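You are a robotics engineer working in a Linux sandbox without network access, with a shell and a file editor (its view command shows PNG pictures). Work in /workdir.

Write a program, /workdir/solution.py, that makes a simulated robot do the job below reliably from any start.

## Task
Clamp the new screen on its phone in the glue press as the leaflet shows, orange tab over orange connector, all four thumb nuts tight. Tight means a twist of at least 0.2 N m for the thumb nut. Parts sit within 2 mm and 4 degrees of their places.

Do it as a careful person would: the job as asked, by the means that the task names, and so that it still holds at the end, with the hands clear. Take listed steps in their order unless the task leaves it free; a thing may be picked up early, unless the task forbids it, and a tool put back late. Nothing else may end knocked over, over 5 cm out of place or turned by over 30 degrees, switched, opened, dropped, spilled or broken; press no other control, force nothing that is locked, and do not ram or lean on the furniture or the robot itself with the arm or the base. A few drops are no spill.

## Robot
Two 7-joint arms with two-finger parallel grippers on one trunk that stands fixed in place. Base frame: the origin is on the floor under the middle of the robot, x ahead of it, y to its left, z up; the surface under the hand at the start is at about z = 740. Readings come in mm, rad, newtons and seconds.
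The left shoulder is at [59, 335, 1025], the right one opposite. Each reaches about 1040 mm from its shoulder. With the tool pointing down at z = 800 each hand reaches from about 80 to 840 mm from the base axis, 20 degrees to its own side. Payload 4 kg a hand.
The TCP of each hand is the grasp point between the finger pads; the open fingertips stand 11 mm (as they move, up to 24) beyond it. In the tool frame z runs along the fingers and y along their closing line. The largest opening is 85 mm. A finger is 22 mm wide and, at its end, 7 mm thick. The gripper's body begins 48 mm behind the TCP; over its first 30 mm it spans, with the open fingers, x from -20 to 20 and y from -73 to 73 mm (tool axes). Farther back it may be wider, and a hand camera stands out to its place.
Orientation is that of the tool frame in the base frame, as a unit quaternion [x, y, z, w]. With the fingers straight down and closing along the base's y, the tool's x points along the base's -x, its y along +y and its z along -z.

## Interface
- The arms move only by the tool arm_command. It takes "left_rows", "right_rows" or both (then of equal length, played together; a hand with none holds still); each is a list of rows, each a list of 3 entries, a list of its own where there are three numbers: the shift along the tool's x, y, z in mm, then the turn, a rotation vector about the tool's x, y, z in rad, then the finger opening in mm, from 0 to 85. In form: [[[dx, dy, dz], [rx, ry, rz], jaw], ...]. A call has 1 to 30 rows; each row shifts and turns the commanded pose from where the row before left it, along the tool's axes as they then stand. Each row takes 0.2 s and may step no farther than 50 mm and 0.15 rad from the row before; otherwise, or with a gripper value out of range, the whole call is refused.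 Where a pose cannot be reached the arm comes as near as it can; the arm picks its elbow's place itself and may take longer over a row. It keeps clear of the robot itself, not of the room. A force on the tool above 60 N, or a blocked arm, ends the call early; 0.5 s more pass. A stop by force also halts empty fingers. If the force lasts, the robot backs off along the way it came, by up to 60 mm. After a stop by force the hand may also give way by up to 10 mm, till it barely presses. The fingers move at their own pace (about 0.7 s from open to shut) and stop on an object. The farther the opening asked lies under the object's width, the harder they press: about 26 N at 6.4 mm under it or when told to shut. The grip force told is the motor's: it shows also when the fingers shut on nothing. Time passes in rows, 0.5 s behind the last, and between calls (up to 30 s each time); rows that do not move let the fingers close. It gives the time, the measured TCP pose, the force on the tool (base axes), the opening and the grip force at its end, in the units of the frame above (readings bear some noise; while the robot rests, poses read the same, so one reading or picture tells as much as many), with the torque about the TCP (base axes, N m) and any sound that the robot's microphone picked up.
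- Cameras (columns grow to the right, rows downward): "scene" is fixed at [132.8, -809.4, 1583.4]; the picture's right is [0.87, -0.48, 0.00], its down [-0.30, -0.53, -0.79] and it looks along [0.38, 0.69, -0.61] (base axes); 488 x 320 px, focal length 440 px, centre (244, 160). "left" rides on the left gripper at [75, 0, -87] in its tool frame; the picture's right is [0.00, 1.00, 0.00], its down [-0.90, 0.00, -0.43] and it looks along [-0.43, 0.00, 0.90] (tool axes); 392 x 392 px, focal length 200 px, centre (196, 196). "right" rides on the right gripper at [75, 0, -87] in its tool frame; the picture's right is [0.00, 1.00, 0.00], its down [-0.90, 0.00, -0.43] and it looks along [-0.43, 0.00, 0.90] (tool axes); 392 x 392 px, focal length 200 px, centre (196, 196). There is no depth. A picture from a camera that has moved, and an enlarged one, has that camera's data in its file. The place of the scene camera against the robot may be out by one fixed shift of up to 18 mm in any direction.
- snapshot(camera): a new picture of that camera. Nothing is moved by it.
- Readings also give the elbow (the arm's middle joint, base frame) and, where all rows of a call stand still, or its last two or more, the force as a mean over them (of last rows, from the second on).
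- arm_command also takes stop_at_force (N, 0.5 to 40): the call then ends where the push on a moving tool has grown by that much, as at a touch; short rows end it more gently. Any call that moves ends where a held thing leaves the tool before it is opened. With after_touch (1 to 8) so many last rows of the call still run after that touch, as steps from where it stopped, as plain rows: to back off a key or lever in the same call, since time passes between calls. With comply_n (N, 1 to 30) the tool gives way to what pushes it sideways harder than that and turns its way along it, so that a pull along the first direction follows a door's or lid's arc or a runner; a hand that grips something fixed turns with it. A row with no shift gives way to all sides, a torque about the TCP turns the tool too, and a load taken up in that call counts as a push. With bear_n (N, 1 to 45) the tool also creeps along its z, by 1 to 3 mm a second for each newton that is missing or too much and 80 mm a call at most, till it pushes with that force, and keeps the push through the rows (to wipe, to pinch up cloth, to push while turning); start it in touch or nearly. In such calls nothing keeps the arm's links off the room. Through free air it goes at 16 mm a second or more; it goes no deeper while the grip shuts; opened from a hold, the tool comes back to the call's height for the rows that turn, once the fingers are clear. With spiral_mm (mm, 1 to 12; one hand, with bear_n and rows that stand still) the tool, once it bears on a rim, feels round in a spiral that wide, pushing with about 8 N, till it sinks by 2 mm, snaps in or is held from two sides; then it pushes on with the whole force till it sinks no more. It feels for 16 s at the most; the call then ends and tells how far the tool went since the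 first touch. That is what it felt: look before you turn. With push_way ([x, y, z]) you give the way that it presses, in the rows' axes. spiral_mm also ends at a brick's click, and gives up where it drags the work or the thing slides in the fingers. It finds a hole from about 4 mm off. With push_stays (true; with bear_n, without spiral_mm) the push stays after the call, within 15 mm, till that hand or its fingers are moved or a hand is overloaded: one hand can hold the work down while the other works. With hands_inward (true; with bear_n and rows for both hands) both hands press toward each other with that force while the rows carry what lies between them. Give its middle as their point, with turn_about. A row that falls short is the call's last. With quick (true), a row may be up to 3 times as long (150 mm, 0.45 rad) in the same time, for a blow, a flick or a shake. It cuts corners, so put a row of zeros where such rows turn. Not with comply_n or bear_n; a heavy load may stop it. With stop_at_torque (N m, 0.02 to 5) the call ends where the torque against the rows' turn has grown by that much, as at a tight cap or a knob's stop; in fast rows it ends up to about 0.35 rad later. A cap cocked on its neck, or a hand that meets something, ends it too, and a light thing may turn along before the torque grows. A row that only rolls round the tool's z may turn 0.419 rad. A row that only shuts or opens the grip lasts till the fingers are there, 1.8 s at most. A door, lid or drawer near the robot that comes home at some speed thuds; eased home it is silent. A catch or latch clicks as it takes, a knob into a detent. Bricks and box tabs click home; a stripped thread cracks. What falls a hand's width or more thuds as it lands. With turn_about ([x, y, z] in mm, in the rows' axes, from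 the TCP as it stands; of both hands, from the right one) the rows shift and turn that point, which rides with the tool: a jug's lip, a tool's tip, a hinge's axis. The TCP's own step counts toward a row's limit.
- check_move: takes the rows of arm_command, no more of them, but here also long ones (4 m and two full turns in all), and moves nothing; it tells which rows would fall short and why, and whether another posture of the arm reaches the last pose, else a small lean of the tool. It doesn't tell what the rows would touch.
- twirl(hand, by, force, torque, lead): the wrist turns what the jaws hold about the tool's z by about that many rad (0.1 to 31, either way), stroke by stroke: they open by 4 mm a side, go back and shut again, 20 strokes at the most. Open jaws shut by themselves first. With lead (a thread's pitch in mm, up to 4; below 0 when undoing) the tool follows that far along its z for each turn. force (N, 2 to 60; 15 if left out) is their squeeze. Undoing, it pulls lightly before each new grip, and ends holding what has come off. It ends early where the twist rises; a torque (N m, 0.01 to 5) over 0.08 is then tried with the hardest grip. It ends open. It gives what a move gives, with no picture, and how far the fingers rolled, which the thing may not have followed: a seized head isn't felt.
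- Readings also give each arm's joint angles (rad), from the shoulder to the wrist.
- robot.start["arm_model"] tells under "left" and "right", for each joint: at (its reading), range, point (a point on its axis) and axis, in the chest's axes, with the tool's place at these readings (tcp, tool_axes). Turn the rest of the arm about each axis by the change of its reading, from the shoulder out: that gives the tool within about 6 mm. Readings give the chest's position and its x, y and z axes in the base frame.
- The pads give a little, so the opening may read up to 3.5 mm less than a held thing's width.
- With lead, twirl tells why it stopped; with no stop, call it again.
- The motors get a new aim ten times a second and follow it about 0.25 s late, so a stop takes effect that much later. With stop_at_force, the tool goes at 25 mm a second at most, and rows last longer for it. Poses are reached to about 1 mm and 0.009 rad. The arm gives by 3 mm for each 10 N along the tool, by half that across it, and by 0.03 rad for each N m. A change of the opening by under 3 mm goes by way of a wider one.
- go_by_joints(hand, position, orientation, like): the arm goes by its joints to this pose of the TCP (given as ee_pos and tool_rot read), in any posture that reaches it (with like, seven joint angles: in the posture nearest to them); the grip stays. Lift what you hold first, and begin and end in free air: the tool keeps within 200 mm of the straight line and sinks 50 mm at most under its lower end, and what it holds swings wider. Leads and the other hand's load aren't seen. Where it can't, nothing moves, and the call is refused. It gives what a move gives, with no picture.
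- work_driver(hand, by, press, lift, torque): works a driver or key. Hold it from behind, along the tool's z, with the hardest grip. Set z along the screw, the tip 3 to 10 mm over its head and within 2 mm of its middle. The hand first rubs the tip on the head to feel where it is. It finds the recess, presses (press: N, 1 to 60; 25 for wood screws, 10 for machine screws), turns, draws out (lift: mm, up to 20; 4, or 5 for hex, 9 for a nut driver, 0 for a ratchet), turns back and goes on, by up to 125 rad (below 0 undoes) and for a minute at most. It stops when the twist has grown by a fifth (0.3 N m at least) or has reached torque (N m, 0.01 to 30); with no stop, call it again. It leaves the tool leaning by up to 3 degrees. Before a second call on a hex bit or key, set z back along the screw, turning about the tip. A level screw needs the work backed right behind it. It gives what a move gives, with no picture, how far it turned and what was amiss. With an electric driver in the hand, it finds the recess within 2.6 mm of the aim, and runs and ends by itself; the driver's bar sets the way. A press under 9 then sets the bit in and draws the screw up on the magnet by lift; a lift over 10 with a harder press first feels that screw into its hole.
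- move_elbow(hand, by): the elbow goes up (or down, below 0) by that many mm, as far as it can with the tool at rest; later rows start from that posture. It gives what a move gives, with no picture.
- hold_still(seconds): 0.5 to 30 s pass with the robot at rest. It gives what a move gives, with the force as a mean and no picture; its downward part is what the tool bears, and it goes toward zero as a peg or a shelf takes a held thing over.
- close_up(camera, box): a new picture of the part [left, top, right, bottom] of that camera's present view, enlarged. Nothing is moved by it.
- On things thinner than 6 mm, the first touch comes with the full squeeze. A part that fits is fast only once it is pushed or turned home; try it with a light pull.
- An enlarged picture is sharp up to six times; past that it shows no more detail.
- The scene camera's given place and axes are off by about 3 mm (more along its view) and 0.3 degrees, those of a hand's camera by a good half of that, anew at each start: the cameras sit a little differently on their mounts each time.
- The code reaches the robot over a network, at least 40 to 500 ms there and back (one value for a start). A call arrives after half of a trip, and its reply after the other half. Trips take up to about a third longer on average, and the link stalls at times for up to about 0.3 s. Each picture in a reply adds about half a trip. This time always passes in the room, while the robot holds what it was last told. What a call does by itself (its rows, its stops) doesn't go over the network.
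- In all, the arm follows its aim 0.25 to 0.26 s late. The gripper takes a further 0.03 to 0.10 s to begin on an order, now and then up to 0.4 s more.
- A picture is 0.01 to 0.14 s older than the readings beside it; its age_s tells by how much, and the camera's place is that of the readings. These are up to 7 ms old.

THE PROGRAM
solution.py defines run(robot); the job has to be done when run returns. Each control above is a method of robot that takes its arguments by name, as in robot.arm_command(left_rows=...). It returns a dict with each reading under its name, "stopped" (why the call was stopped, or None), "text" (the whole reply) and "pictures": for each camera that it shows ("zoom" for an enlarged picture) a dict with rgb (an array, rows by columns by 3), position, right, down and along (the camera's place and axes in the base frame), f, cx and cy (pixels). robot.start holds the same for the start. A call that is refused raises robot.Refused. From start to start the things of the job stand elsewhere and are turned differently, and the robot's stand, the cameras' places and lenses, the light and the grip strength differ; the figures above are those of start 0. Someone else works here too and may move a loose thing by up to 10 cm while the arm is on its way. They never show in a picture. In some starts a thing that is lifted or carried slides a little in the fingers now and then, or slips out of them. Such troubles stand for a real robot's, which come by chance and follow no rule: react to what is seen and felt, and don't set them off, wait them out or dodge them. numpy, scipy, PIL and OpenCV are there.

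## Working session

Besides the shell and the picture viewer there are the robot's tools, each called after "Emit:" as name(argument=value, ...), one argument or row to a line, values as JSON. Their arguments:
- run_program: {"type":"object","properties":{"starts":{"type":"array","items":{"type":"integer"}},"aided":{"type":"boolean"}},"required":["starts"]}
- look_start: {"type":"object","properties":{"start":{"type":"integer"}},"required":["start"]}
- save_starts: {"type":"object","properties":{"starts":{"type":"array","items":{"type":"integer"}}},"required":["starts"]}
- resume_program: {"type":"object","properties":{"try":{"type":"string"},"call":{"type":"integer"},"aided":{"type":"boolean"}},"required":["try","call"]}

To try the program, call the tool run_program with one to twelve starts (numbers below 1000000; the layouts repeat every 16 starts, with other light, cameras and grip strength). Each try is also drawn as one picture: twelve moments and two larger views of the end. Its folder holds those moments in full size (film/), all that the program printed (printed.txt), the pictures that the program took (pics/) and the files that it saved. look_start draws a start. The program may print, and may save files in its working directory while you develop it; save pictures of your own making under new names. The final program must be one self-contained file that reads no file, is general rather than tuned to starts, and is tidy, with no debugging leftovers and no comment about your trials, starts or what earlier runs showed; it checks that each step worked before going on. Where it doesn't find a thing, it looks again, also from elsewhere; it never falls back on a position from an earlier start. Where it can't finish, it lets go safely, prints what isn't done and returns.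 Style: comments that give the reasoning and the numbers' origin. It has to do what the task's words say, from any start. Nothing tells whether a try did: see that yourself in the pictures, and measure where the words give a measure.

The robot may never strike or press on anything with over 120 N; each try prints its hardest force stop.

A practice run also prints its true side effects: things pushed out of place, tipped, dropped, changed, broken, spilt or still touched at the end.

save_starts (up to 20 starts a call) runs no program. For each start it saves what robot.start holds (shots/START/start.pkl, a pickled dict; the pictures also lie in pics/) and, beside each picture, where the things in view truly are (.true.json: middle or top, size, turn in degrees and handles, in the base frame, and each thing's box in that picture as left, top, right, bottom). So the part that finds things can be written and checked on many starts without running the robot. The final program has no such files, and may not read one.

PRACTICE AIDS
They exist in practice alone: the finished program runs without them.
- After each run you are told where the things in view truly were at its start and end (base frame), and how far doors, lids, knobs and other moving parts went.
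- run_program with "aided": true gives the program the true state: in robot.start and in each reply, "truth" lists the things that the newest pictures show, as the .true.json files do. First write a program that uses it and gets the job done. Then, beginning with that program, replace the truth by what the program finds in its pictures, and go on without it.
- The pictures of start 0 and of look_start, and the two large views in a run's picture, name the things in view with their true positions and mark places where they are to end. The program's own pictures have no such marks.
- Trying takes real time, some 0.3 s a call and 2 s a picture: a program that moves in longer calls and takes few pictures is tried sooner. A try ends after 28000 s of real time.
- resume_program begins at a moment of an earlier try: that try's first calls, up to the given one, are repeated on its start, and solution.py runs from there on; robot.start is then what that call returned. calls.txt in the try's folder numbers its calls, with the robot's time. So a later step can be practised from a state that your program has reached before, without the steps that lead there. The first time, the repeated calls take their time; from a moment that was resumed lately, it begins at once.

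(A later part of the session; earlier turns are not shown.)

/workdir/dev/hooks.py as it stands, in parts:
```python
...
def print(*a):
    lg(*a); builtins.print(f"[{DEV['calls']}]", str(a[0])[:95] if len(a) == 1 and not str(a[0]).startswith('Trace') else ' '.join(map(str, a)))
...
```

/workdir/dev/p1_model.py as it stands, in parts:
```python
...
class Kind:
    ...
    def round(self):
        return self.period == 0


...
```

View /workdir/runs/019_start65/film.png

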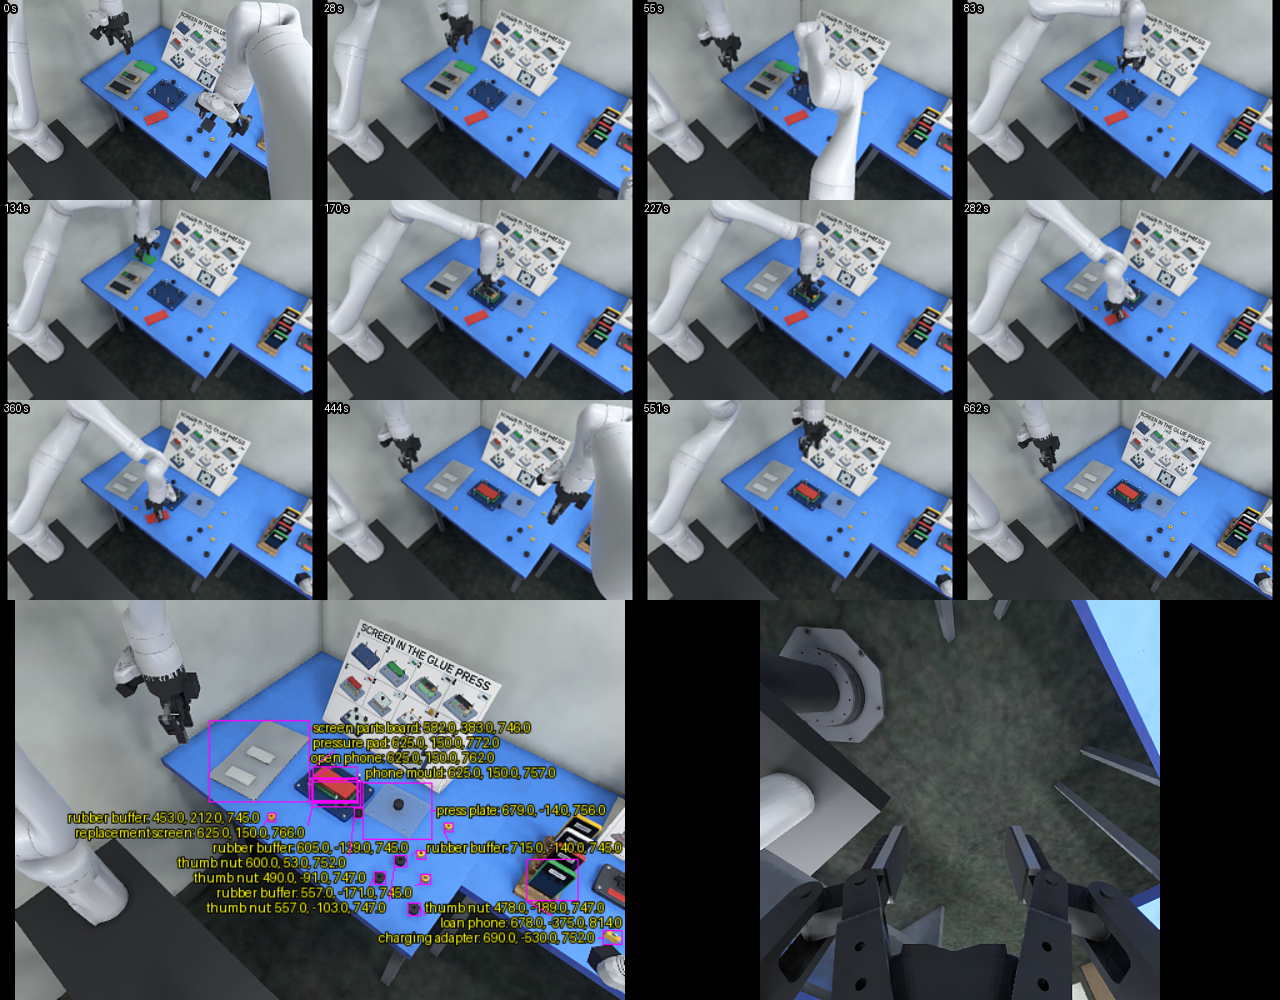

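```bash
cd /workdir && cat dev/hooks.py; grep -n -m14 "#" runs/019_start65/log.txt | cut -c1-330; python3 - <<'E'
import pickle
d=pickle.load(open('runs/019_start65/log.pkl','rb'))
for e in d['log'][:8]: print(str(e)[:900]);print()
E
```

```text
# ================= development hooks (never in the final file) =================
import pickle, time as _time, traceback, os, base64
np.set_printoptions(precision=2, suppress=True, linewidth=200)
DEV = dict(calls=0, t=0.0, step='', log=[], t0=_time.time())
import builtins
_LOG = open('log.txt', 'w')
def lg(*a): builtins.print(*a, file=_LOG, flush=True)
def print(*a):
    lg(*a); builtins.print(f"[{DEV['calls']}]", str(a[0])[:95] if len(a) == 1 and not str(a[0]).startswith('Trace') else ' '.join(map(str, a)))
def _sh(p): return f'{p[:3,3]} yaw {np.degrees(yaw_of(p)):.2f} tilt {np.degrees(p[:2,2])}'
class _Robot:
    def __init__(s, r): s.r = r; s.start = r.start; s.Refused = r.Refused
    def __getattr__(s, n):
        f = getattr(s.r, n)
        def g(**k):
            DEV['calls'] += 1
            rep = f(**k)
            if 'time_s' in rep: DEV['t'] = rep['time_s']
            if n not in ('close_up', 'snapshot'):
                h = k.get('hand') or ('left' if 'left_rows' in k else 'right')
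                o = {a: b for a, b in k.items() if not a.endswith('rows')}
                rows = k.get(h + '_rows', [])
                st = rep['stopped']
                if VERBOSE or (st and 'as much as was asked' not in st) or n != 'arm_command':
                    lg(f"    #{DEV['calls']} t{DEV['t']:.1f} {n[:6]} {h[0]} n{len(rows)} {o} p{np.array(rep[h+'_ee_pos'])} w{rep[h+'_grip_width']} g{rep[h+'_grip_force']} F{np.array(rep[h+'_contact_force'])} T{np.array(rep[h+'_wrist_torque'])} el{np.round(rep[h+'_elbow'])} q7 {rep[h+'_joint angles'][6]}", (st or '')[:110], {a: b for a, b in rep.items() if not a.startswith(('left', 'right', 'chest', 'time_s', 'text', 'stopped', 'pictures', 'truth'))} or '')
            return rep
        return g
_follow = Arm.follow_aim
def follow_aim(self, changes, cut):
    a = self.aim
    for c in changes: a = nudged(a, c)
    if VERBOSE > 1: lg('        err', self.pose[:3, 3] - a[:3, 3], change_between(a, self.pose)[3:] * 1e3)
    _follow(self, changes, cut)
Arm.follow_aim = follow_aim
_close_up = Arm.close_up
def close_up(self, box):
    v = _close_up(self, box); v.n = DEV['calls']; v.hand = self.name
    return v
Arm.close_up = close_up
_fit = fit
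def fit(kind, views, guess, spread, reach=7.0):
    pose, share = _fit(kind, views, guess, spread, reach)
    if VERBOSE or share < 0.7: lg(f"   fit {kind.name} v{[v.n for v in views]} {_sh(pose)} share {share:.2f} moved {change_between(guess,pose)[:3]}")
    DEV['log'].append(dict(step=DEV['step'], kind=kind.name, views=[v.n for v in views], guess=guess, spread=spread, reach=reach, pose=pose, share=share))
    for v in views:
        if not getattr(v, 'saved', False):
            v.saved = True
            DEV.setdefault('views', {})[v.n] = dict(rgb=np.round(v.rgb * v.camera.level).astype(np.uint8), level=v.camera.level, focus=v.focus, centre=v.centre, stated=v.stated_tool, hidden=np.packbits(v.hidden), opening=v.opening, hand=v.hand)
    return pose, share
_best_plan = best_plan
def best_plan(bench, arms, part, goal, start=None, obstacles=()):
    p = _best_plan(bench, arms, part, goal, start, obstacles)
    if (VERBOSE or p is None) and start is None: lg('   plan', part.kind.name, part.pose[:2,3], p and f'{p.arm.name} cost {p.cost:.2f} lean {np.degrees(np.linalg.norm(lean_of(p.hold))):.0f} hold {p.hold[:3,3]} rolls {p.arm.roll_at(part.pose@p.hold):.2f} {p.arm.roll_at(p.goal@p.hold):.2f}')
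    return p
_touch = Job.touch
def touch(self, arm, spot, heading):
    h = _touch(self, arm, spot, heading); lg('   touched', round(h - spot[2], 2)); return h
Job.touch = touch
_KINDS = {k.name: k for k in (PRESS, BOARD, *NEEDED)}
def _state(job):
    b = job.bench; pk = lambda p: p and (p.kind.name, p.pose)
    d = {k: v for k, v in vars(job).items() if k not in ('robot', 'arms', 'left', 'right', 'bench', 'active', 'carrying')}
    return dict(job=d, table=b.table, press=pk(b.press), board=pk(b.board), loose=[pk(p) for p in b.loose], placed=[pk(p) for p in b.placed],
                room=None if b.room is None else np.clip(b.room, -100, 100)[::2, ::2].astype(np.int8), bare=None if b.bare is None else np.clip(b.bare, -100, 120)[::2, ::2].astype(np.int8),
                active=job.active and job.active.name, arms=[dict(jaw=a.jaw, cam=dict(vars(a.camera)), lens={k: (v[:, :1, :1] if k == 'rgb' else v) for k, v in a.lens.items()}) for a in job.arms], calls=DEV['calls'])
def _restore(job, s):
    b = job.bench; up = lambda p: p and Part(_KINDS[p[0]], p[1])
    vars(job).update(s['job']); b.table = s['table']; b.press = up(s['press']); b.board = up(s['board']); b.loose = [up(p) for p in s['loose']]; b.placed = [up(p) for p in s['placed']]
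    big = lambda m: None if m is None else np.kron(m, np.ones((2, 2)))
    b.room, b.bare = big(s['room']), big(s['bare'])
    job.active = s['active'] and getattr(job, s['active'])
    for a, d in zip(job.arms, s['arms']): a.jaw = d['jaw']; vars(a.camera).update(d['cam'])
    DEV['calls'] = s['calls']
_steps = Job.steps
STATES = {}
def _dump(job):
    pickle.dump(dict(log=DEV['log'], views=DEV.get('views', {}), states=STATES, cams={a.name: dict(vars(a.camera)) for a in job.arms}), open('log.pkl', 'wb'))
def steps(self):
    DEV['job'] = self
    if RESUME: _restore(self, RESUME[1])
    for i, (name, step) in enumerate(_steps(self)):
        if RESUME and i < RESUME[0]: continue
        if i > UNTIL: return
        def wrapped_step(i=i, name=name, step=step):
            DEV['step'] = f'{i} {name}'; STATES.setdefault(i, _state(self))
            lg(f"== {i} {name} call {DEV['calls']} t {DEV['t']:.0f} real {_time.time()-DEV['t0']:.0f} cpu {_time.process_time():.0f}")
            try:
                r = step()
            except Trouble as e:
                lg('  TROUBLE', e, 'call', DEV['calls']); raise
            STATES[i + 1] = _state(self)
            if i == 0:
                lg('  table', round(self.bench.table, 2), 'mounts', [change_between(NOMINAL_MOUNT, a.camera.mount) * [1, 1, 1, 1e3, 1e3, 1e3] for a in self.arms], 'wall', self.left.wall)
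                for p in self.bench.parts: lg('  ', p.kind.name, _sh(p.pose))
            elif self.bench.placed and i < 15: lg('   ->', self.bench.placed[-1].kind.name, change_between(self.bench.press.pose, self.bench.placed[-1].pose)[:3], _sh(self.bench.placed[-1].pose))
            return r
        yield name, wrapped_step
Job.steps = steps
_run = run
def run(robot):
    if RESUME and 'left' not in robot.start.get('pictures', {}):
        robot.start['pictures'] = {n: dict(d['lens'], rgb=np.zeros((392, 392, 3))) for n, d in zip(('left', 'right'), RESUME[1]['arms'])}
    try:
        _run(_Robot(robot))
    except Exception:
        print(traceback.format_exc()[-1500:])
    finally:
        print(f"END call {DEV['calls']} t {DEV['t']:.0f} real {_time.time()-DEV['t0']:.0f}")
        if 'job' in DEV: _dump(DEV['job'])
2:    #1 t3.3 arm_co r n11 {} p[ 349.8 -480.8  999.8] w85.3 g0.1 F[-0.2 -0.4 -0.1] T[0.07 0.03 0.  ] el[  86. -368. 1443.] q7 2.103  
3:    #2 t10.1 arm_co l n30 {} p[ 579.   329.4 1043.8] w60.5 g0.2 F[-0.5  0.   0.2] T[0.01 0.   0.01] el[ 276.  413. 1379.] q7 -1.381  
4:    #3 t11.6 arm_co l n3 {} p[ 589.4  334.8 1040.2] w60.5 g0.1 F[ 0.  -1.3  1.3] T[-0.02  0.    0.03] el[ 287.  410. 1375.] q7 -1.784  
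5:    #6 t15.8 arm_co l n7 {} p[ 590.8  104.7 1041.7] w60.5 g0.0 F[ 0.   0.4 -0.1] T[-0.01  0.01  0.  ] el[ 413.  347. 1256.] q7 -2.508  
8:    #7 t16.9 arm_co l n1 {} p[ 590.8  104.7 1041.9] w68.6 g0.1 F[-0.4 -0.2 -0.2] T[0.   0.01 0.01] el[ 413.  347. 1256.] q7 -2.508  
10:    #8 t18.6 arm_co l n4 {} p[ 634.8  275.2 1038.2] w60.5 g0.1 F[-0.3 -0.2 -0.1] T[ 0.05  0.   -0.01] el[ 390.  449. 1252.] q7 -2.182  
11:    #9 t21.5 move_e l n0 {'hand': 'left', 'by': 113.56761963602399} p[ 635.   275.4 1039.1] w60.5 g0.0 F[ 0.4 -0.1 -0.3] T[ 0.02 -0.01  0.01] el[ 333.  363. 1344.] q7 -1.833  
12:    #12 t25.1 arm_co l n7 {} p[ 635.3  142.4 1037.6] w60.5 g0.1 F[0.5 1.1 0.9] T[-0.01  0.    0.  ] el[ 417.  346. 1242.] q7 -2.318  
15:    #13 t26.4 arm_co l n1 {} p[ 635.3  142.4 1037.7] w68.4 g0.1 F[ 0.   0.3 -0.7] T[-0.03  0.02  0.01] el[ 417.  346. 1242.] q7 -2.318  
17:    #14 t27.8 arm_co l n3 {} p[ 574.   260.3 1038.7] w60.5 g0.1 F[-0.4  0.2  0.1] T[-0.02  0.01 -0.03] el[ 366.  484. 1268.] q7 -2.386  
18:    #15 t30.8 move_e l n0 {'hand': 'left', 'by': 138.9553288875436} p[ 575.5  260.6 1038.6] w60.5 g0.0 F[-0.3  0.9  0.3] T[ 0.01 -0.02 -0.03] el[ 280.  365. 1384.] q7 -1.894  
19:    #16 t32.2 arm_co l n3 {} p[ 516.9  378.2 1041.5] w60.5 g0.0 F[ 0.4 -0.3  1.1] T[ 0.03  0.   -0.02] el[ 208.  422. 1409.] q7 -1.689  
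20:    #19 t35.5 arm_co l n7 {} p[ 522.6   79.7 1039.8] w60.5 g0.0 F[ 0.  -1.5  0.9] T[ 0.02 -0.01  0.01] el[ 348.  341. 1330.] q7 -2.531  
21:    #20 t36.7 move_e l n0 {'hand': 'left', 'by': 71.44095569992632} p[ 523.2   80.1 1039.9] w60.5 g0.2 F[ 0.4  0.2 -0.2] T[-0.01  0.   -0.03] el[ 347.  338. 1330.] q7 -2.527  
{'step': '0 look the bench over', 'kind': 'press', 'views': [17, 18, 21, 22, 26, 27], 'guess': array([[ 6.123234e-17, -1.000000e+00,  0.000000e+00,  6.250000e+02],
       [ 1.000000e+00,  6.123234e-17,  0.000000e+00,  1.520000e+02],
       [ 0.000000e+00,  0.000000e+00,  1.000000e+00,  7.520000e+02],
       [ 0.000000e+00,  0.000000e+00,  0.000000e+00,  1.000000e+00]]), 'spread': (8, 8, 0.02, 0.0001, 0.0001, 0.1), 'reach': 5, 'pose': array([[-1.18731877e-03, -9.99999295e-01, -3.22224564e-06,
         6.25570753e+02],
       [ 9.99999295e-01, -1.18731876e-03, -3.37544012e-06,
         1.51608401e+02],
       [ 3.37161191e-06, -3.22625110e-06,  1.00000000e+00,
         7.52002854e+02],
       [ 0.00000000e+00,  0.00000000e+00,  0.00000000e+00,
         1.00000000e+00]]), 'share': np.float64(0.5207100591715976)}

{'step': '0 look the bench over', 'kind': 'press', 'views': [30], 'guess': array([[ 1.18731877e-03,  9.99999295e-01, -3.22224564e-06,
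         6.25570753e+02],
       [-9.99999295e-01,  1.18731876e-03, -3.37544012e-06,
         1.51608401e+02],
       [-3.37161191e-06,  3.22625110e-06,  1.00000000e+00,
         7.51941391e+02],
       [ 0.00000000e+00,  0.00000000e+00,  0.00000000e+00,
         1.00000000e+00]]), 'spread': (3, 3, 3, 0.005, 0.005, 0.02), 'reach': 5, 'pose': array([[ 2.45259098e-03,  9.99995037e-01, -1.97763465e-03,
         6.24972858e+02],
       [-9.99996645e-01,  2.45093656e-03, -8.38555439e-04,
         1.47919298e+02],
       [-8.33704220e-04,  1.97968465e-03,  9.99997693e-01,
         7.54789336e+02],
       [ 0.00000000e+00,  0.00000000e+00,  0.00000000e+00,
         1.00000000e+00]]), 'share': np.float64(0.6454545454545455)}

{'step': '0 look the bench over', 'kind': 'press', 'views': [32], 'guess': array([[ 1.18731877e-03,  9.99999295e-01, -3.22224564e-06,
         6.25570753e+02],
       [-9.99999295e-01,  1.18731876e-03, -3.37544012e-06,
         1.51608401e+02],
       [-3.37161191e-06,  3.22625110e-06,  1.00000000e+00,
         7.51941391e+02],
       [ 0.00000000e+00,  0.00000000e+00,  0.00000000e+00,
         1.00000000e+00]]), 'spread': (3, 3, 3, 0.005, 0.005, 0.02), 'reach': 5, 'pose': array([[ 1.94821453e-03,  9.99998006e-01, -4.38278537e-04,
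         6.23427869e+02],
       [-9.99997695e-01,  1.94781778e-03, -9.03845718e-04,
         1.50718346e+02],
       [-9.02990229e-04,  4.40038412e-04,  9.99999495e-01,
         7.54895651e+02],
       [ 0.00000000e+00,  0.00000000e+00,  0.00000000e+00,
         1.00000000e+00]]), 'share': np.float64(0.5803571428571429)}

{'step': '0 look the bench over', 'kind': 'press', 'views': [34], 'guess': array([[ 1.18731877e-03,  9.99999295e-01, -3.22224564e-06,
         6.25570753e+02],
       [-9.99999295e-01,  1.18731876e-03, -3.37544012e-06,
         1.51608401e+02],
       [-3.37161191e-06,  3.22625110e-06,  1.00000000e+00,
         7.51941391e+02],
       [ 0.00000000e+00,  0.00000000e+00,  0.00000000e+00,
         1.00000000e+00]]), 'spread': (3, 3, 3, 0.005, 0.005, 0.02), 'reach': 5, 'pose': array([[ 2.07344782e-03,  9.99997364e-01, -9.86150134e-04,
         6.25867656e+02],
       [-9.99997493e-01,  2.07427937e-03,  8.42958026e-04,
         1.50821275e+02],
       [ 8.45001355e-04,  9.84399832e-04,  9.99999158e-01,
         7.55548418e+02],
       [ 0.00000000e+00,  0.00000000e+00,  0.00000000e+00,
         1.00000000e+00]]), 'share': np.float64(0.8111111111111111)}

{'step': '0 look the bench over', 'kind': 'press', 'views': [38], 'guess': array([[ 1.18731877e-03,  9.99999295e-01, -3.22224564e-06,
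         6.25570753e+02],
       [-9.99999295e-01,  1.18731876e-03, -3.37544012e-06,
         1.51608401e+02],
       [-3.37161191e-06,  3.22625110e-06,  1.00000000e+00,
         7.51941391e+02],
       [ 0.00000000e+00,  0.00000000e+00,  0.00000000e+00,
         1.00000000e+00]]), 'spread': (3, 3, 3, 0.005, 0.005, 0.02), 'reach': 5, 'pose': array([[ 2.81718724e-03,  9.99994888e-01,  1.51212527e-03,
         6.24865887e+02],
       [-9.99988897e-01,  2.82287593e-03, -3.77318888e-03,
         1.51249713e+02],
       [-3.77743813e-03, -1.50147870e-03,  9.99991738e-01,
         7.53601245e+02],
       [ 0.00000000e+00,  0.00000000e+00,  0.00000000e+00,
         1.00000000e+00]]), 'share': np.float64(0.5892857142857143)}

{'step': '0 look the bench over', 'kind': 'press', 'views': [41], 'guess': array([[ 1.18731877e-03,  9.99999295e-01, -3.22224564e-06,
         6.25570753e+02],
       [-9.99999295e-01,  1.18731876e-03, -3.37544012e-06,
         1.51608401e+02],
       [-3.37161191e-06,  3.22625110e-06,  1.00000000e+00,
         7.51941391e+02],
       [ 0.00000000e+00,  0.00000000e+00,  0.00000000e+00,
         1.00000000e+00]]), 'spread': (3, 3, 3, 0.005, 0.005, 0.02), 'reach': 5, 'pose': array([[ 2.51706603e-03,  9.99996599e-01, -6.82407197e-04,
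         6.26153242e+02],
       [-9.99996831e-01,  2.51709727e-03,  4.49367703e-05,
         1.49597443e+02],
       [ 4.66543028e-05,  6.82291926e-04,  9.99999766e-01,
         7.53637689e+02],
       [ 0.00000000e+00,  0.00000000e+00,  0.00000000e+00,
         1.00000000e+00]]), 'share': np.float64(0.7053571428571429)}

{'step': '0 look the bench over', 'kind': 'press', 'views': [44], 'guess': array([[ 1.18731877e-03,  9.99999295e-01, -3.22224564e-06,
         6.25570753e+02],
       [-9.99999295e-01,  1.18731876e-03, -3.37544012e-06,
         1.51608401e+02],
       [-3.37161191e-06,  3.22625110e-06,  1.00000000e+00,
         7.51941391e+02],
       [ 0.00000000e+00,  0.00000000e+00,  0.00000000e+00,
         1.00000000e+00]]), 'spread': (3, 3, 3, 0.005, 0.005, 0.02), 'reach': 5, 'pose': array([[ 2.82737593e-03,  9.99996002e-01, -3.65021052e-05,
         6.24341430e+02],
       [-9.99973110e-01,  2.82755820e-03,  6.76644125e-03,
         1.48321196e+02],
       [ 6.76651742e-03,  1.73698505e-05,  9.99977107e-01,
         7.54906826e+02],
       [ 0.00000000e+00,  0.00000000e+00,  0.00000000e+00,
         1.00000000e+00]]), 'share': np.float64(0.8207547169811321)}

{'step': '0 look the bench over', 'kind': 'parts board', 'views': [17, 18, 21, 22, 26, 27], 'guess': array([[-1.56434465e-01, -9.87688341e-01,  0.00000000e+00,
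         5.81190857e+02],
       [ 9.87688341e-01, -1.56434465e-01,  0.00000000e+00,
         3.82072388e+02],
       [ 0.00000000e+00,  0.00000000e+00,  1.00000000e+00,
         7.39941391e+02],
       [ 0.00000000e+00,  0.00000000e+00,  0.00000000e+00,
         1.00000000e+00]]), 'spread': (8, 8, 0.02, 0.0001, 0.0001, 0.1), 'reach': 7.0, 'pose': array([[-1.57594765e-01, -9.87503868e-01, -1.92004327e-06,
         5.82273845e+02],
       [ 9.87503868e-01, -1.57594765e-01, -7.30896697e-06,
         3.82885499e+02],
       [ 6.91504439e-06, -3.04790509e-06,  1.00000000e+00,
         7.39937097e+02],
       [ 0.00000000e+00,  0.00000000e+00,  0.00000000e+00,
         1.00000000e+00]]), 'share': np.float64(0.8390804597701149)}
```

Emit:
save_starts(
  starts=[65],
)

```text
shots/65: start.pkl, pics/000_scene.true.json, pics/000_right.true.json, pics/000_left.true.json
```

```bash
cd /workdir && ls shots | tr '\n' ' '; python3 - <<'E'
import pickle,glob,numpy as np
np.set_printoptions(precision=2,suppress=True,linewidth=200)
for f in sorted(glob.glob('shots/*/start.pkl'),key=lambda s:int(s.split('/')[1])):
    s=pickle.load(open(f,'rb'))
    print(f.split('/')[1], np.array(s['left_joint angles']), np.array(s['left_ee_pos']).round(), np.array(s['right_joint angles']))
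s=pickle.load(open('shots/0/start.pkl','rb'))
for h in ('left','right'):
    m=s['arm_model'][h]
    print(h, {k:v for k,v in m.items()} if isinstance(m,dict) else m)
E
```

```text
0 1 10 11 12 13 14 15 2 3 4 5 6 65 7 8 9 0 [-0.2   0.36 -0.55  1.54  0.19  1.29  2.77] [ 482.  251. 1024.] [ 0.38  0.4  -0.3   1.3   0.12  1.46  2.47]
1 [-0.65  0.62 -1.19  1.56  0.58  1.36  2.53] [ 496.  301. 1001.] [ 0.21  0.35 -0.43  1.39  0.15  1.43  2.5 ]
2 [-0.22  0.4  -0.65  1.44  0.24  1.38  2.69] [ 492.  231. 1047.] [ 0.12  0.35 -0.55  1.39  0.18  1.45  2.48]
3 [ 0.45  0.58  1.15  1.32 -0.53  1.56 -2.51] [ 534.  416. 1059.] [-0.01  0.54 -0.64  1.31  0.32  1.4   2.52]
4 [-0.04  0.24 -0.55  1.55  0.13  1.39  2.63] [ 422.  182. 1069.] [-0.47  0.55 -1.16  1.43  0.5   1.48  2.47]
5 [-0.2   0.49 -0.81  1.34  0.35  1.46  2.55] [ 506.  197. 1055.] [-0.79  0.6  -1.49  1.53  0.59  1.55  2.45]
6 [-0.05  0.53 -0.65  1.38  0.32  1.33  2.53] [ 518.  166. 1008.] [-0.29  0.56 -0.94  1.45  0.46  1.36  2.47]
7 [ 0.06  0.21 -0.4   1.52  0.08  1.43  2.68] [ 421.  186. 1084.] [-0.06  0.55 -0.68  1.39  0.35  1.32  2.51]
8 [-0.12  0.33 -0.42  1.49  0.14  1.36  2.83] [ 482.  252. 1048.] [-0.19  0.3  -0.8   1.52  0.22  1.41  2.52]
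9 [-0.14  0.38 -0.5   1.53  0.19  1.28  2.76] [ 488.  239. 1017.] [-0.45  0.56 -1.12  1.48  0.51  1.42  2.46]
10 [-0.2   0.46 -0.69  1.5   0.29  1.29  2.63] [ 498.  219. 1009.] [-0.5   0.39 -1.24  1.53  0.37  1.48  2.39]
11 [-0.26  0.4  -0.68  1.5   0.26  1.33  2.7 ] [ 486.  243. 1031.] [ 0.1   0.4  -0.61  1.45  0.23  1.37  2.42]
12 [-0.08  0.54 -0.7   1.38  0.35  1.34  2.52] [ 516.  170. 1009.] [-0.24  0.54 -0.87  1.44  0.42  1.35  2.49]
13 [-0.05  0.47 -0.57  1.39  0.26  1.35  2.62] [ 511.  186. 1026.] [-0.38  0.56 -1.04  1.46  0.49  1.39  2.45]
14 [ 0.08  0.08 -0.19  1.58  0.02  1.48  2.87] [ 391.  241. 1108.] [ 0.14  0.36 -0.54  1.4   0.18  1.43  2.47]
15 [-0.71  0.54 -1.26  1.63  0.52  1.36  2.52] [ 460.  289. 1018.] [ 0.    0.36 -0.7   1.4   0.24  1.46  2.44]
65 [ 2.4  -0.76  1.41  1.49  0.76  1.74  2.25] [ 470.  273. 1082.] [-0.29  0.28 -0.88  1.53  0.22  1.43  2.55]
left {'at': [-0.20473, 0.3625, -0.54664, 1.54287, 0.19286, 1.29032, 2.77542], 'range': [[-3.05433, 3.05433], [-2.19911, 2.19911], [-3.05433, 3.05433], [0.03491, 2.53073], [-3.05433, 3.05433], [-2.04204, 2.04204], [-3.05433, 3.05433]], 'point': [[60.0, 330.0, -128.4], [58.9, 335.3, 0.0], [130.6, 356.7, 196.7], [201.7, 365.9, 394.6], [386.8, 288.2, 338.1], [481.8, 251.5, 308.8], [481.8, 251.3, 141.4]], 'axis': [[0.0, 0.0, -1.0], [-0.2034, 0.9791, 0.0], [0.3471, 0.0721, 0.935], [0.3021, 0.9353, -0.1843], [0.8972, -0.3443, -0.2766], [0.3583, 0.9336, 0.0], [0.0002, -0.0001, -1.0]], 'slides': [False, False, False, False, False, False, False], 'tcp': [481.8, 251.3, -0.7], 'tool_axes': [[-1.0, 0.0002, -0.0002], [0.0002, 1.0, -0.0001], [0.0002, -0.0001, -1.0]]}
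right {'at': [0.37629, 0.40003, -0.30421, 1.29661, 0.11676, 1.46136, 2.46982], 'range': [[-3.05433, 3.05433], [-2.19911, 2.19911], [-3.05433, 3.05433], [0.03491, 2.53073], [-3.05433, 3.05433], [-2.04204, 2.04204], [-3.05433, 3.05433]], 'point': [[60.0, -330.0, -128.4], [62.0, -335.0, 0.0], [140.5, -310.8, 193.8], [212.9, -275.7, 388.3], [371.3, -141.9, 366.4], [453.7, -76.3, 355.0], [453.6, -76.0, 187.5]], 'axis': [[0.0, 0.0, 1.0], [-0.3674, 0.93, 0.0], [-0.3623, -0.1431, -0.921], [-0.6072, 0.7859, 0.1167], [-0.7788, -0.6178, 0.1083], [-0.6214, 0.7835, 0.001], [-0.0001, -0.0013, 1.0]], 'slides': [False, False, False, False, False, False, False], 'tcp': [453.6, -75.8, 45.5], 'tool_axes': [[-1.0, 0.0012, -0.0001], [0.0012, 1.0, 0.0013], [0.0001, 0.0013, -1.0]]}
```

Emit:
save_starts(
  starts=[1000,1001,1002,1003,1004,1005,1006,1007,1008,1009,1010,1011,1012,1013,1014,1015,1016,1017,1018,1019],
)

```text
shots/1000: start.pkl, pics/000_scene.true.json, pics/000_right.true.json, pics/000_left.true.json
shots/1001: start.pkl, pics/000_scene.true.json, pics/000_right.true.json, pics/000_left.true.json
shots/1002: start.pkl, pics/000_scene.true.json, pics/000_right.true.json, pics/000_left.true.json
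shots/1003: start.pkl, pics/000_scene.true.json, pics/000_right.true.json, pics/000_left.true.json
shots/1004: start.pkl, pics/000_scene.true.json, pics/000_right.true.json, pics/000_left.true.json
shots/1005: start.pkl, pics/000_scene.true.json, pics/000_right.true.json, pics/000_left.true.json
shots/1006: start.pkl, pics/000_scene.true.json, pics/000_right.true.json, pics/000_left.true.json
shots/1007: start.pkl, pics/000_scene.true.json, pics/000_right.true.json, pics/000_left.true.json
shots/1008: start.pkl, pics/000_scene.true.json, pics/000_right.true.json, pics/000_left.true.json
shots/1009: start.pkl, pics/000_scene.true.json, pics/000_right.true.json, pics/000_left.true.json
shots/1010: start.pkl, pics/000_scene.true.json, pics/000_right.true.json, pics/000_left.true.json
shots/1011: start.pkl, pics/000_scene.true.json, pics/000_right.true.json, pics/000_left.true.json
shots/1012: start.pkl, pics/000_scene.true.json, pics/000_right.true.json, pics/000_left.true.json
shots/1013: start.pkl, pics/000_scene.true.json, pics/000_right.true.json, pics/000_left.true.json
shots/1014: start.pkl, pics/000_scene.true.json, pics/000_right.true.json, pics/000_left.true.json
shots/1015: start.pkl, pics/000_scene.true.json, pics/000_right.true.json, pics/000_left.true.json
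shots/1016: start.pkl, pics/000_scene.true.json, pics/000_right.true.json, pics/000_left.true.json
shots/1017: start.pkl, pics/000_scene.true.json, pics/000_right.true.json, pics/000_left.true.json
shots/1018: start.pkl, pics/000_scene.true.json, pics/000_right.true.json, pics/000_left.true.json
shots/1019: start.pkl, pics/000_scene.true.json, pics/000_right.true.json, pics/000_left.true.json
```

Emit:
save_starts(
  starts=[1020,1021,1022,1023,1024,1025,1026,1027,1028,1029,1030,1031,1032,1033,1034,1035,1036,1037,1038,1039],
)

```text
shots/1020: start.pkl, pics/000_scene.true.json, pics/000_right.true.json, pics/000_left.true.json
shots/1021: start.pkl, pics/000_scene.true.json, pics/000_right.true.json, pics/000_left.true.json
shots/1022: start.pkl, pics/000_scene.true.json, pics/000_right.true.json, pics/000_left.true.json
shots/1023: start.pkl, pics/000_scene.true.json, pics/000_right.true.json, pics/000_left.true.json
shots/1024: start.pkl, pics/000_scene.true.json, pics/000_right.true.json, pics/000_left.true.json
shots/1025: start.pkl, pics/000_scene.true.json, pics/000_right.true.json, pics/000_left.true.json
shots/1026: start.pkl, pics/000_scene.true.json, pics/000_right.true.json, pics/000_left.true.json
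shots/1027: start.pkl, pics/000_scene.true.json, pics/000_right.true.json, pics/000_left.true.json
shots/1028: start.pkl, pics/000_scene.true.json, pics/000_right.true.json, pics/000_left.true.json
shots/1029: start.pkl, pics/000_scene.true.json, pics/000_right.true.json, pics/000_left.true.json
shots/1030: start.pkl, pics/000_scene.true.json, pics/000_right.true.json, pics/000_left.true.json
shots/1031: start.pkl, pics/000_scene.true.json, pics/000_right.true.json, pics/000_left.true.json
shots/1032: start.pkl, pics/000_scene.true.json, pics/000_right.true.json, pics/000_left.true.json
shots/1033: start.pkl, pics/000_scene.true.json, pics/000_right.true.json, pics/000_left.true.json
shots/1034: start.pkl, pics/000_scene.true.json, pics/000_right.true.json, pics/000_left.true.json
shots/1035: start.pkl, pics/000_scene.true.json, pics/000_right.true.json, pics/000_left.true.json
shots/1036: start.pkl, pics/000_scene.true.json, pics/000_right.true.json, pics/000_left.true.json
shots/1037: start.pkl, pics/000_scene.true.json, pics/000_right.true.json, pics/000_left.true.json
shots/1038: start.pkl, pics/000_scene.true.json, pics/000_right.true.json, pics/000_left.true.json
shots/1039: start.pkl, pics/000_scene.true.json, pics/000_right.true.json, pics/000_left.true.json
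```

Emit:
save_starts(
  starts=[1040,1041,1042,1043,1044,1045,1046,1047,1048,1049,1050,1051,1052,1053,1054,1055,1056,1057,1058,1059],
)

```text
shots/1040: start.pkl, pics/000_scene.true.json, pics/000_right.true.json, pics/000_left.true.json
shots/1041: start.pkl, pics/000_scene.true.json, pics/000_right.true.json, pics/000_left.true.json
shots/1042: start.pkl, pics/000_scene.true.json, pics/000_right.true.json, pics/000_left.true.json
shots/1043: start.pkl, pics/000_scene.true.json, pics/000_right.true.json, pics/000_left.true.json
shots/1044: start.pkl, pics/000_scene.true.json, pics/000_right.true.json, pics/000_left.true.json
shots/1045: start.pkl, pics/000_scene.true.json, pics/000_right.true.json, pics/000_left.true.json
shots/1046: start.pkl, pics/000_scene.true.json, pics/000_right.true.json, pics/000_left.true.json
shots/1047: start.pkl, pics/000_scene.true.json, pics/000_right.true.json, pics/000_left.true.json
shots/1048: start.pkl, pics/000_scene.true.json, pics/000_right.true.json, pics/000_left.true.json
shots/1049: start.pkl, pics/000_scene.true.json, pics/000_right.true.json, pics/000_left.true.json
shots/1050: start.pkl, pics/000_scene.true.json, pics/000_right.true.json, pics/000_left.true.json
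shots/1051: start.pkl, pics/000_scene.true.json, pics/000_right.true.json, pics/000_left.true.json
shots/1052: start.pkl, pics/000_scene.true.json, pics/000_right.true.json, pics/000_left.true.json
shots/1053: start.pkl, pics/000_scene.true.json, pics/000_right.true.json, pics/000_left.true.json
shots/1054: start.pkl, pics/000_scene.true.json, pics/000_right.true.json, pics/000_left.true.json
shots/1055: start.pkl, pics/000_scene.true.json, pics/000_right.true.json, pics/000_left.true.json
shots/1056: start.pkl, pics/000_scene.true.json, pics/000_right.true.json, pics/000_left.true.json
shots/1057: start.pkl, pics/000_scene.true.json, pics/000_right.true.json, pics/000_left.true.json
shots/1058: start.pkl, pics/000_scene.true.json, pics/000_right.true.json, pics/000_left.true.json
shots/1059: start.pkl, pics/000_scene.true.json, pics/000_right.true.json, pics/000_left.true.json
```

Emit:
save_starts(
  starts=[1060,1061,1062,1063,1064,1065,1066,1067,1068,1069,1070,1071,1072,1073,1074,1075,1076,1077,1078,1079],
)

```text
shots/1060: start.pkl, pics/000_scene.true.json, pics/000_right.true.json, pics/000_left.true.json
shots/1061: start.pkl, pics/000_scene.true.json, pics/000_right.true.json, pics/000_left.true.json
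shots/1062: start.pkl, pics/000_scene.true.json, pics/000_right.true.json, pics/000_left.true.json
shots/1063: start.pkl, pics/000_scene.true.json, pics/000_right.true.json, pics/000_left.true.json
shots/1064: start.pkl, pics/000_scene.true.json, pics/000_right.true.json, pics/000_left.true.json
shots/1065: start.pkl, pics/000_scene.true.json, pics/000_right.true.json, pics/000_left.true.json
shots/1066: start.pkl, pics/000_scene.true.json, pics/000_right.true.json, pics/000_left.true.json
shots/1067: start.pkl, pics/000_scene.true.json, pics/000_right.true.json, pics/000_left.true.json
shots/1068: start.pkl, pics/000_scene.true.json, pics/000_right.true.json, pics/000_left.true.json
shots/1069: start.pkl, pics/000_scene.true.json, pics/000_right.true.json, pics/000_left.true.json
shots/1070: start.pkl, pics/000_scene.true.json, pics/000_right.true.json, pics/000_left.true.json
shots/1071: start.pkl, pics/000_scene.true.json, pics/000_right.true.json, pics/000_left.true.json
shots/1072: start.pkl, pics/000_scene.true.json, pics/000_right.true.json, pics/000_left.true.json
shots/1073: start.pkl, pics/000_scene.true.json, pics/000_right.true.json, pics/000_left.true.json
shots/1074: start.pkl, pics/000_scene.true.json, pics/000_right.true.json, pics/000_left.true.json
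shots/1075: start.pkl, pics/000_scene.true.json, pics/000_right.true.json, pics/000_left.true.json
shots/1076: start.pkl, pics/000_scene.true.json, pics/000_right.true.json, pics/000_left.true.json
shots/1077: start.pkl, pics/000_scene.true.json, pics/000_right.true.json, pics/000_left.true.json
shots/1078: start.pkl, pics/000_scene.true.json, pics/000_right.true.json, pics/000_left.true.json
shots/1079: start.pkl, pics/000_scene.true.json, pics/000_right.true.json, pics/000_left.true.json
```

```bash
cd /workdir && python3 - <<'E'
import pickle,glob,numpy as np
np.set_printoptions(precision=2,suppress=True,linewidth=200)
L=[];R=[];P=[]
for f in sorted(glob.glob('shots/*/start.pkl'),key=lambda s:int(s.split('/')[1])):
    s=pickle.load(open(f,'rb'));n=int(f.split('/')[1])
    l,r=np.array(s['left_joint angles']),np.array(s['right_joint angles'])
    L.append(l);R.append(r);P.append(np.r_[s['left_ee_pos'],s['right_ee_pos'],s['left_elbow'],s['right_elbow'],s['chest position']])
    for h,q in(('left',l),('right',r)):
        if q[1]<0.05 or abs(q[0])>0.85 or abs(q[2])>1.4 or q[5]<0 or q[6]<0: print(n,n%16,h,q,np.array(s[h+'_ee_pos']).round(),np.array(s[h+'_elbow']).round())
P=np.array(P);print(P.min(0));print(P.max(0))
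E
sed -n 1,335p dev/p1_model.py | grep -n "def \|^class \|^[A-Z_, ]* = " | cut -c1-120
```

```text
3 3 left [ 0.45  0.58  1.15  1.32 -0.53  1.56 -2.51] [ 534.  416. 1059.] [ 279.  234. 1374.]
5 5 right [-0.79  0.6  -1.49  1.53  0.59  1.55  2.45] [ 454. -299. 1065.] [ 213. -501. 1377.]
65 1 left [ 2.4  -0.76  1.41  1.49  0.76  1.74  2.25] [ 470.  273. 1082.] [ 277.  517. 1330.]
1003 11 left [ 0.75  0.19  0.9   1.53 -0.15  1.49 -2.98] [ 439.  320. 1101.] [ 130.  279. 1436.]
1006 14 left [ 0.91  0.29  1.15  1.48 -0.26  1.54 -2.91] [ 451.  303. 1106.] [ 143.  238. 1429.]
1007 15 left [ 0.25  0.36  0.55  1.59 -0.19  1.25 -2.81] [ 490.  391. 1009.] [ 207.  298. 1422.]
1011 3 left [ 0.76  0.37  1.18  1.47 -0.34  1.53 -2.73] [ 473.  346. 1089.] [ 182.  227. 1416.]
1021 13 right [-0.73  0.59 -1.43  1.5   0.58  1.55  2.46] [ 462. -286. 1066.] [ 223. -489. 1379.]
1023 15 left [ 0.65  0.56  1.17  1.51 -0.52  1.42 -2.59] [ 515.  358. 1018.] [ 246.  199. 1381.]
1024 0 left [ 0.43  0.47  0.92  1.34 -0.37  1.5  -2.69] [ 526.  386. 1063.] [ 243.  254. 1398.]
1027 3 left [ 0.69  0.4   1.26  1.5  -0.38  1.52 -2.57] [ 464.  394. 1083.] [ 197.  230. 1409.]
1035 11 left [ 0.56  0.45  1.02  1.33 -0.38  1.57 -2.72] [ 513.  360. 1090.] [ 223.  238. 1404.]
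1039 15 left [ 0.29  0.56  0.75  1.32 -0.38  1.4  -2.7 ] [ 563.  397. 1012.] [ 281.  270. 1378.]
1040 0 left [ 0.74  0.37  1.16  1.4  -0.34  1.59 -2.75] [ 476.  346. 1110.] [ 182.  231. 1414.]
1043 3 left [ 0.56  0.38  1.09  1.4  -0.33  1.56 -2.63] [ 478.  400. 1100.] [ 200.  252. 1412.]
1051 11 left [ 0.74  0.51  1.21  1.57 -0.48  1.4  -2.63] [ 494.  343. 1024.] [ 221.  198. 1391.]
1056 0 left [ 0.42  0.44  0.7   1.49 -0.29  1.31 -2.83] [ 522.  348. 1012.] [ 230.  261. 1403.]
1067 11 left [ 1.    0.44  1.37  1.68 -0.44  1.39 -2.71] [ 451.  304. 1033.] [ 166.  178. 1404.]
1075 3 left [ 0.56  0.44  0.94  1.5  -0.36  1.38 -2.74] [ 508.  352. 1032.] [ 219.  238. 1404.]
1077 5 right [ 2.19 -0.46  1.4   1.61  0.45  1.61  2.35] [ 391. -242. 1110.] [ 176. -472. 1407.]
[ 391.3  101.5 1001.   372.6 -318.  1002.7   89.3  178.4 1329.9  142.4 -500.7 1374.7   -0.2   -0.2 1024.5]
[ 563.3  415.7 1110.5  528.8  -47.7 1110.5  292.1  516.8 1444.2  291.3 -261.5 1435.6    0.2    0.2 1025.1]
21:class Trouble(Exception):
29:UP = np.array([0.0, 0.0, 1.0])
32:def rotation(vector):
36:def pose_of(position=(0, 0, 0), axes=np.eye(3)):
42:def level_pose(x=0.0, y=0.0, z=0.0, yaw=0.0):
46:def shifted(pose, shift):
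51:def nudged(pose, change):
56:def raised(pose, height):
60:def change_between(pose, other):
66:def inverse(pose):
70:def carry(pose, points):
75:def yaw_of(pose):
79:def tilt_of(pose):
83:def wrapped(angle, period=2 * np.pi):
87:def apart(pose, other):
92:def ramp(value, low, high):
102:class Edges:
110:def side(colour, start, end, section, pitch=5.0):
119:def joined(pieces):
124:def rectangle(colour, x0, x1, y, section, corner=2.0, pitch=5.0):
131:def circle(colour, radius, section, count=48, middle=(0, 0)):
137:def mirrored(edges):
143:def wall(height):
147:def rounded(height, radius, foot=0.0):
153:def printed(z):
158:class Kind:
170:    def round(self):
174:QUADRANTS = [(1, 1), (-1, -1), (1, -1), (-1, 1)]  # crosswise, the order for tightening
177:BASE_HEIGHT = 12.0
178:STUDS = [(44.0 * a, 46.5 * b) for a, b in QUADRANTS]
179:RIVETS = [(77.0 * a, 55.0 * b) for a, b in QUADRANTS]
180:STUD_HEIGHT, SHOULDER_HEIGHT, GUIDE_HEIGHT = 49.1, 22.0, 4.0
181:BOARD_HEIGHT, PEDESTAL_HEIGHT = 5.7, 12.7  # the parts board, and its rests for phone and screen
182:MOULD_FLOOR, PHONE_FLOOR = 5.5, 7.3
183:KNOB_TOP = 32.0
184:PITCH = 1.0  # M6 thread
186:RIVET_EDGES = joined([circle('metal', 3.9, printed(0.4), 16, rivet) for rivet in RIVETS])
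187:PRESS = Kind('press', (174, 130, 0), spot=('metal', RIVETS[0]),
191:BOARD = Kind('parts board', (160, 270, BOARD_HEIGHT), spot=('metal', (65, 120)),
193:MOULD = Kind('mould', (126, 60, 9.5), spot=('green', (0, 0)), grip=60, tips=1.5, edges=[
198:PHONE = Kind('phone', (116, 52, 8.6), spot=('yellow', (47, 0)), period=2 * np.pi, grip=52, tips=1.8,
202:TAB_EDGES = rectangle('yellow', 43.7, 56.1, 9.05, printed(2.7), pitch=2)
203:SCREEN = Kind('screen', (112.6, 48.6, 2.6), spot=('yellow', (50, 0)), period=2 * np.pi, grip=48.6,
210:TAB = Kind('tab', SCREEN.size, [TAB_EDGES], SCREEN.spot, SCREEN.period)
211:PAD = Kind('pressure pad', (112, 48, 9), spot=('red', (0, 0)), grip=48, tips=2.0,
214:PLATE = Kind('press plate', (132, 120, 8), spot=('dark', (0, 0)), grip=26, tips=12.0,
218:BUFFER = Kind('rubber buffer', (18, 18, 10), spot=('yellow', (0, 0)), period=0, grip=18, tips=1.8,
221:NUT = Kind('thumb nut', (26, 26, 14), spot=('dark', (0, 0)), period=0, grip=26, tips=2.5,
224:NEEDED = {MOULD: 1, PHONE: 1, SCREEN: 1, PAD: 1, PLATE: 1, BUFFER: 4, NUT: 4}  # in leaflet order
226:PHONE_LEVEL, SCREEN_LEVEL, PAD_LEVEL, PLATE_LEVEL, BUFFER_LEVEL, NUT_LEVEL = np.cumsum(
231:class Part:
236:    def top(self):
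240:    def corners(self, margin=0.0):
246:    def astray(self, pose):
251:    def beside(self, points):
261:    def clearance(self, points):
280:TOOL_DOWN = np.diag([-1.0, 1.0, -1.0])
281:CAMERA_PITCH = np.arctan2(0.43, 0.9028)
282:NOMINAL_MOUNT = pose_of((75, 0, -87.5), np.array([
285:FINGER_HALF_WIDTH, FINGER_THICKNESS = 11.0, 7.3
288:def tip_reach(opening):
294:def prism(x_range, outline):
299:def block(x_range, y_range, z_range):
303:def finger_bodies(opening):
314:PALM = block((-20, 20), (-45, 45), (-78, -48))
315:HOUSING = block((-40, 40), (-45, 45), (-140, -78))
316:CAMERA_BODY = block((50, 105), (-25, 25), (-118, -78))
317:HAND_CORNERS = np.reshape(finger_bodies(85) + [HOUSING, CAMERA_BODY], (-1, 3))
320:def filled(body, pitch):
330:def hand_points(opening, shut):
```

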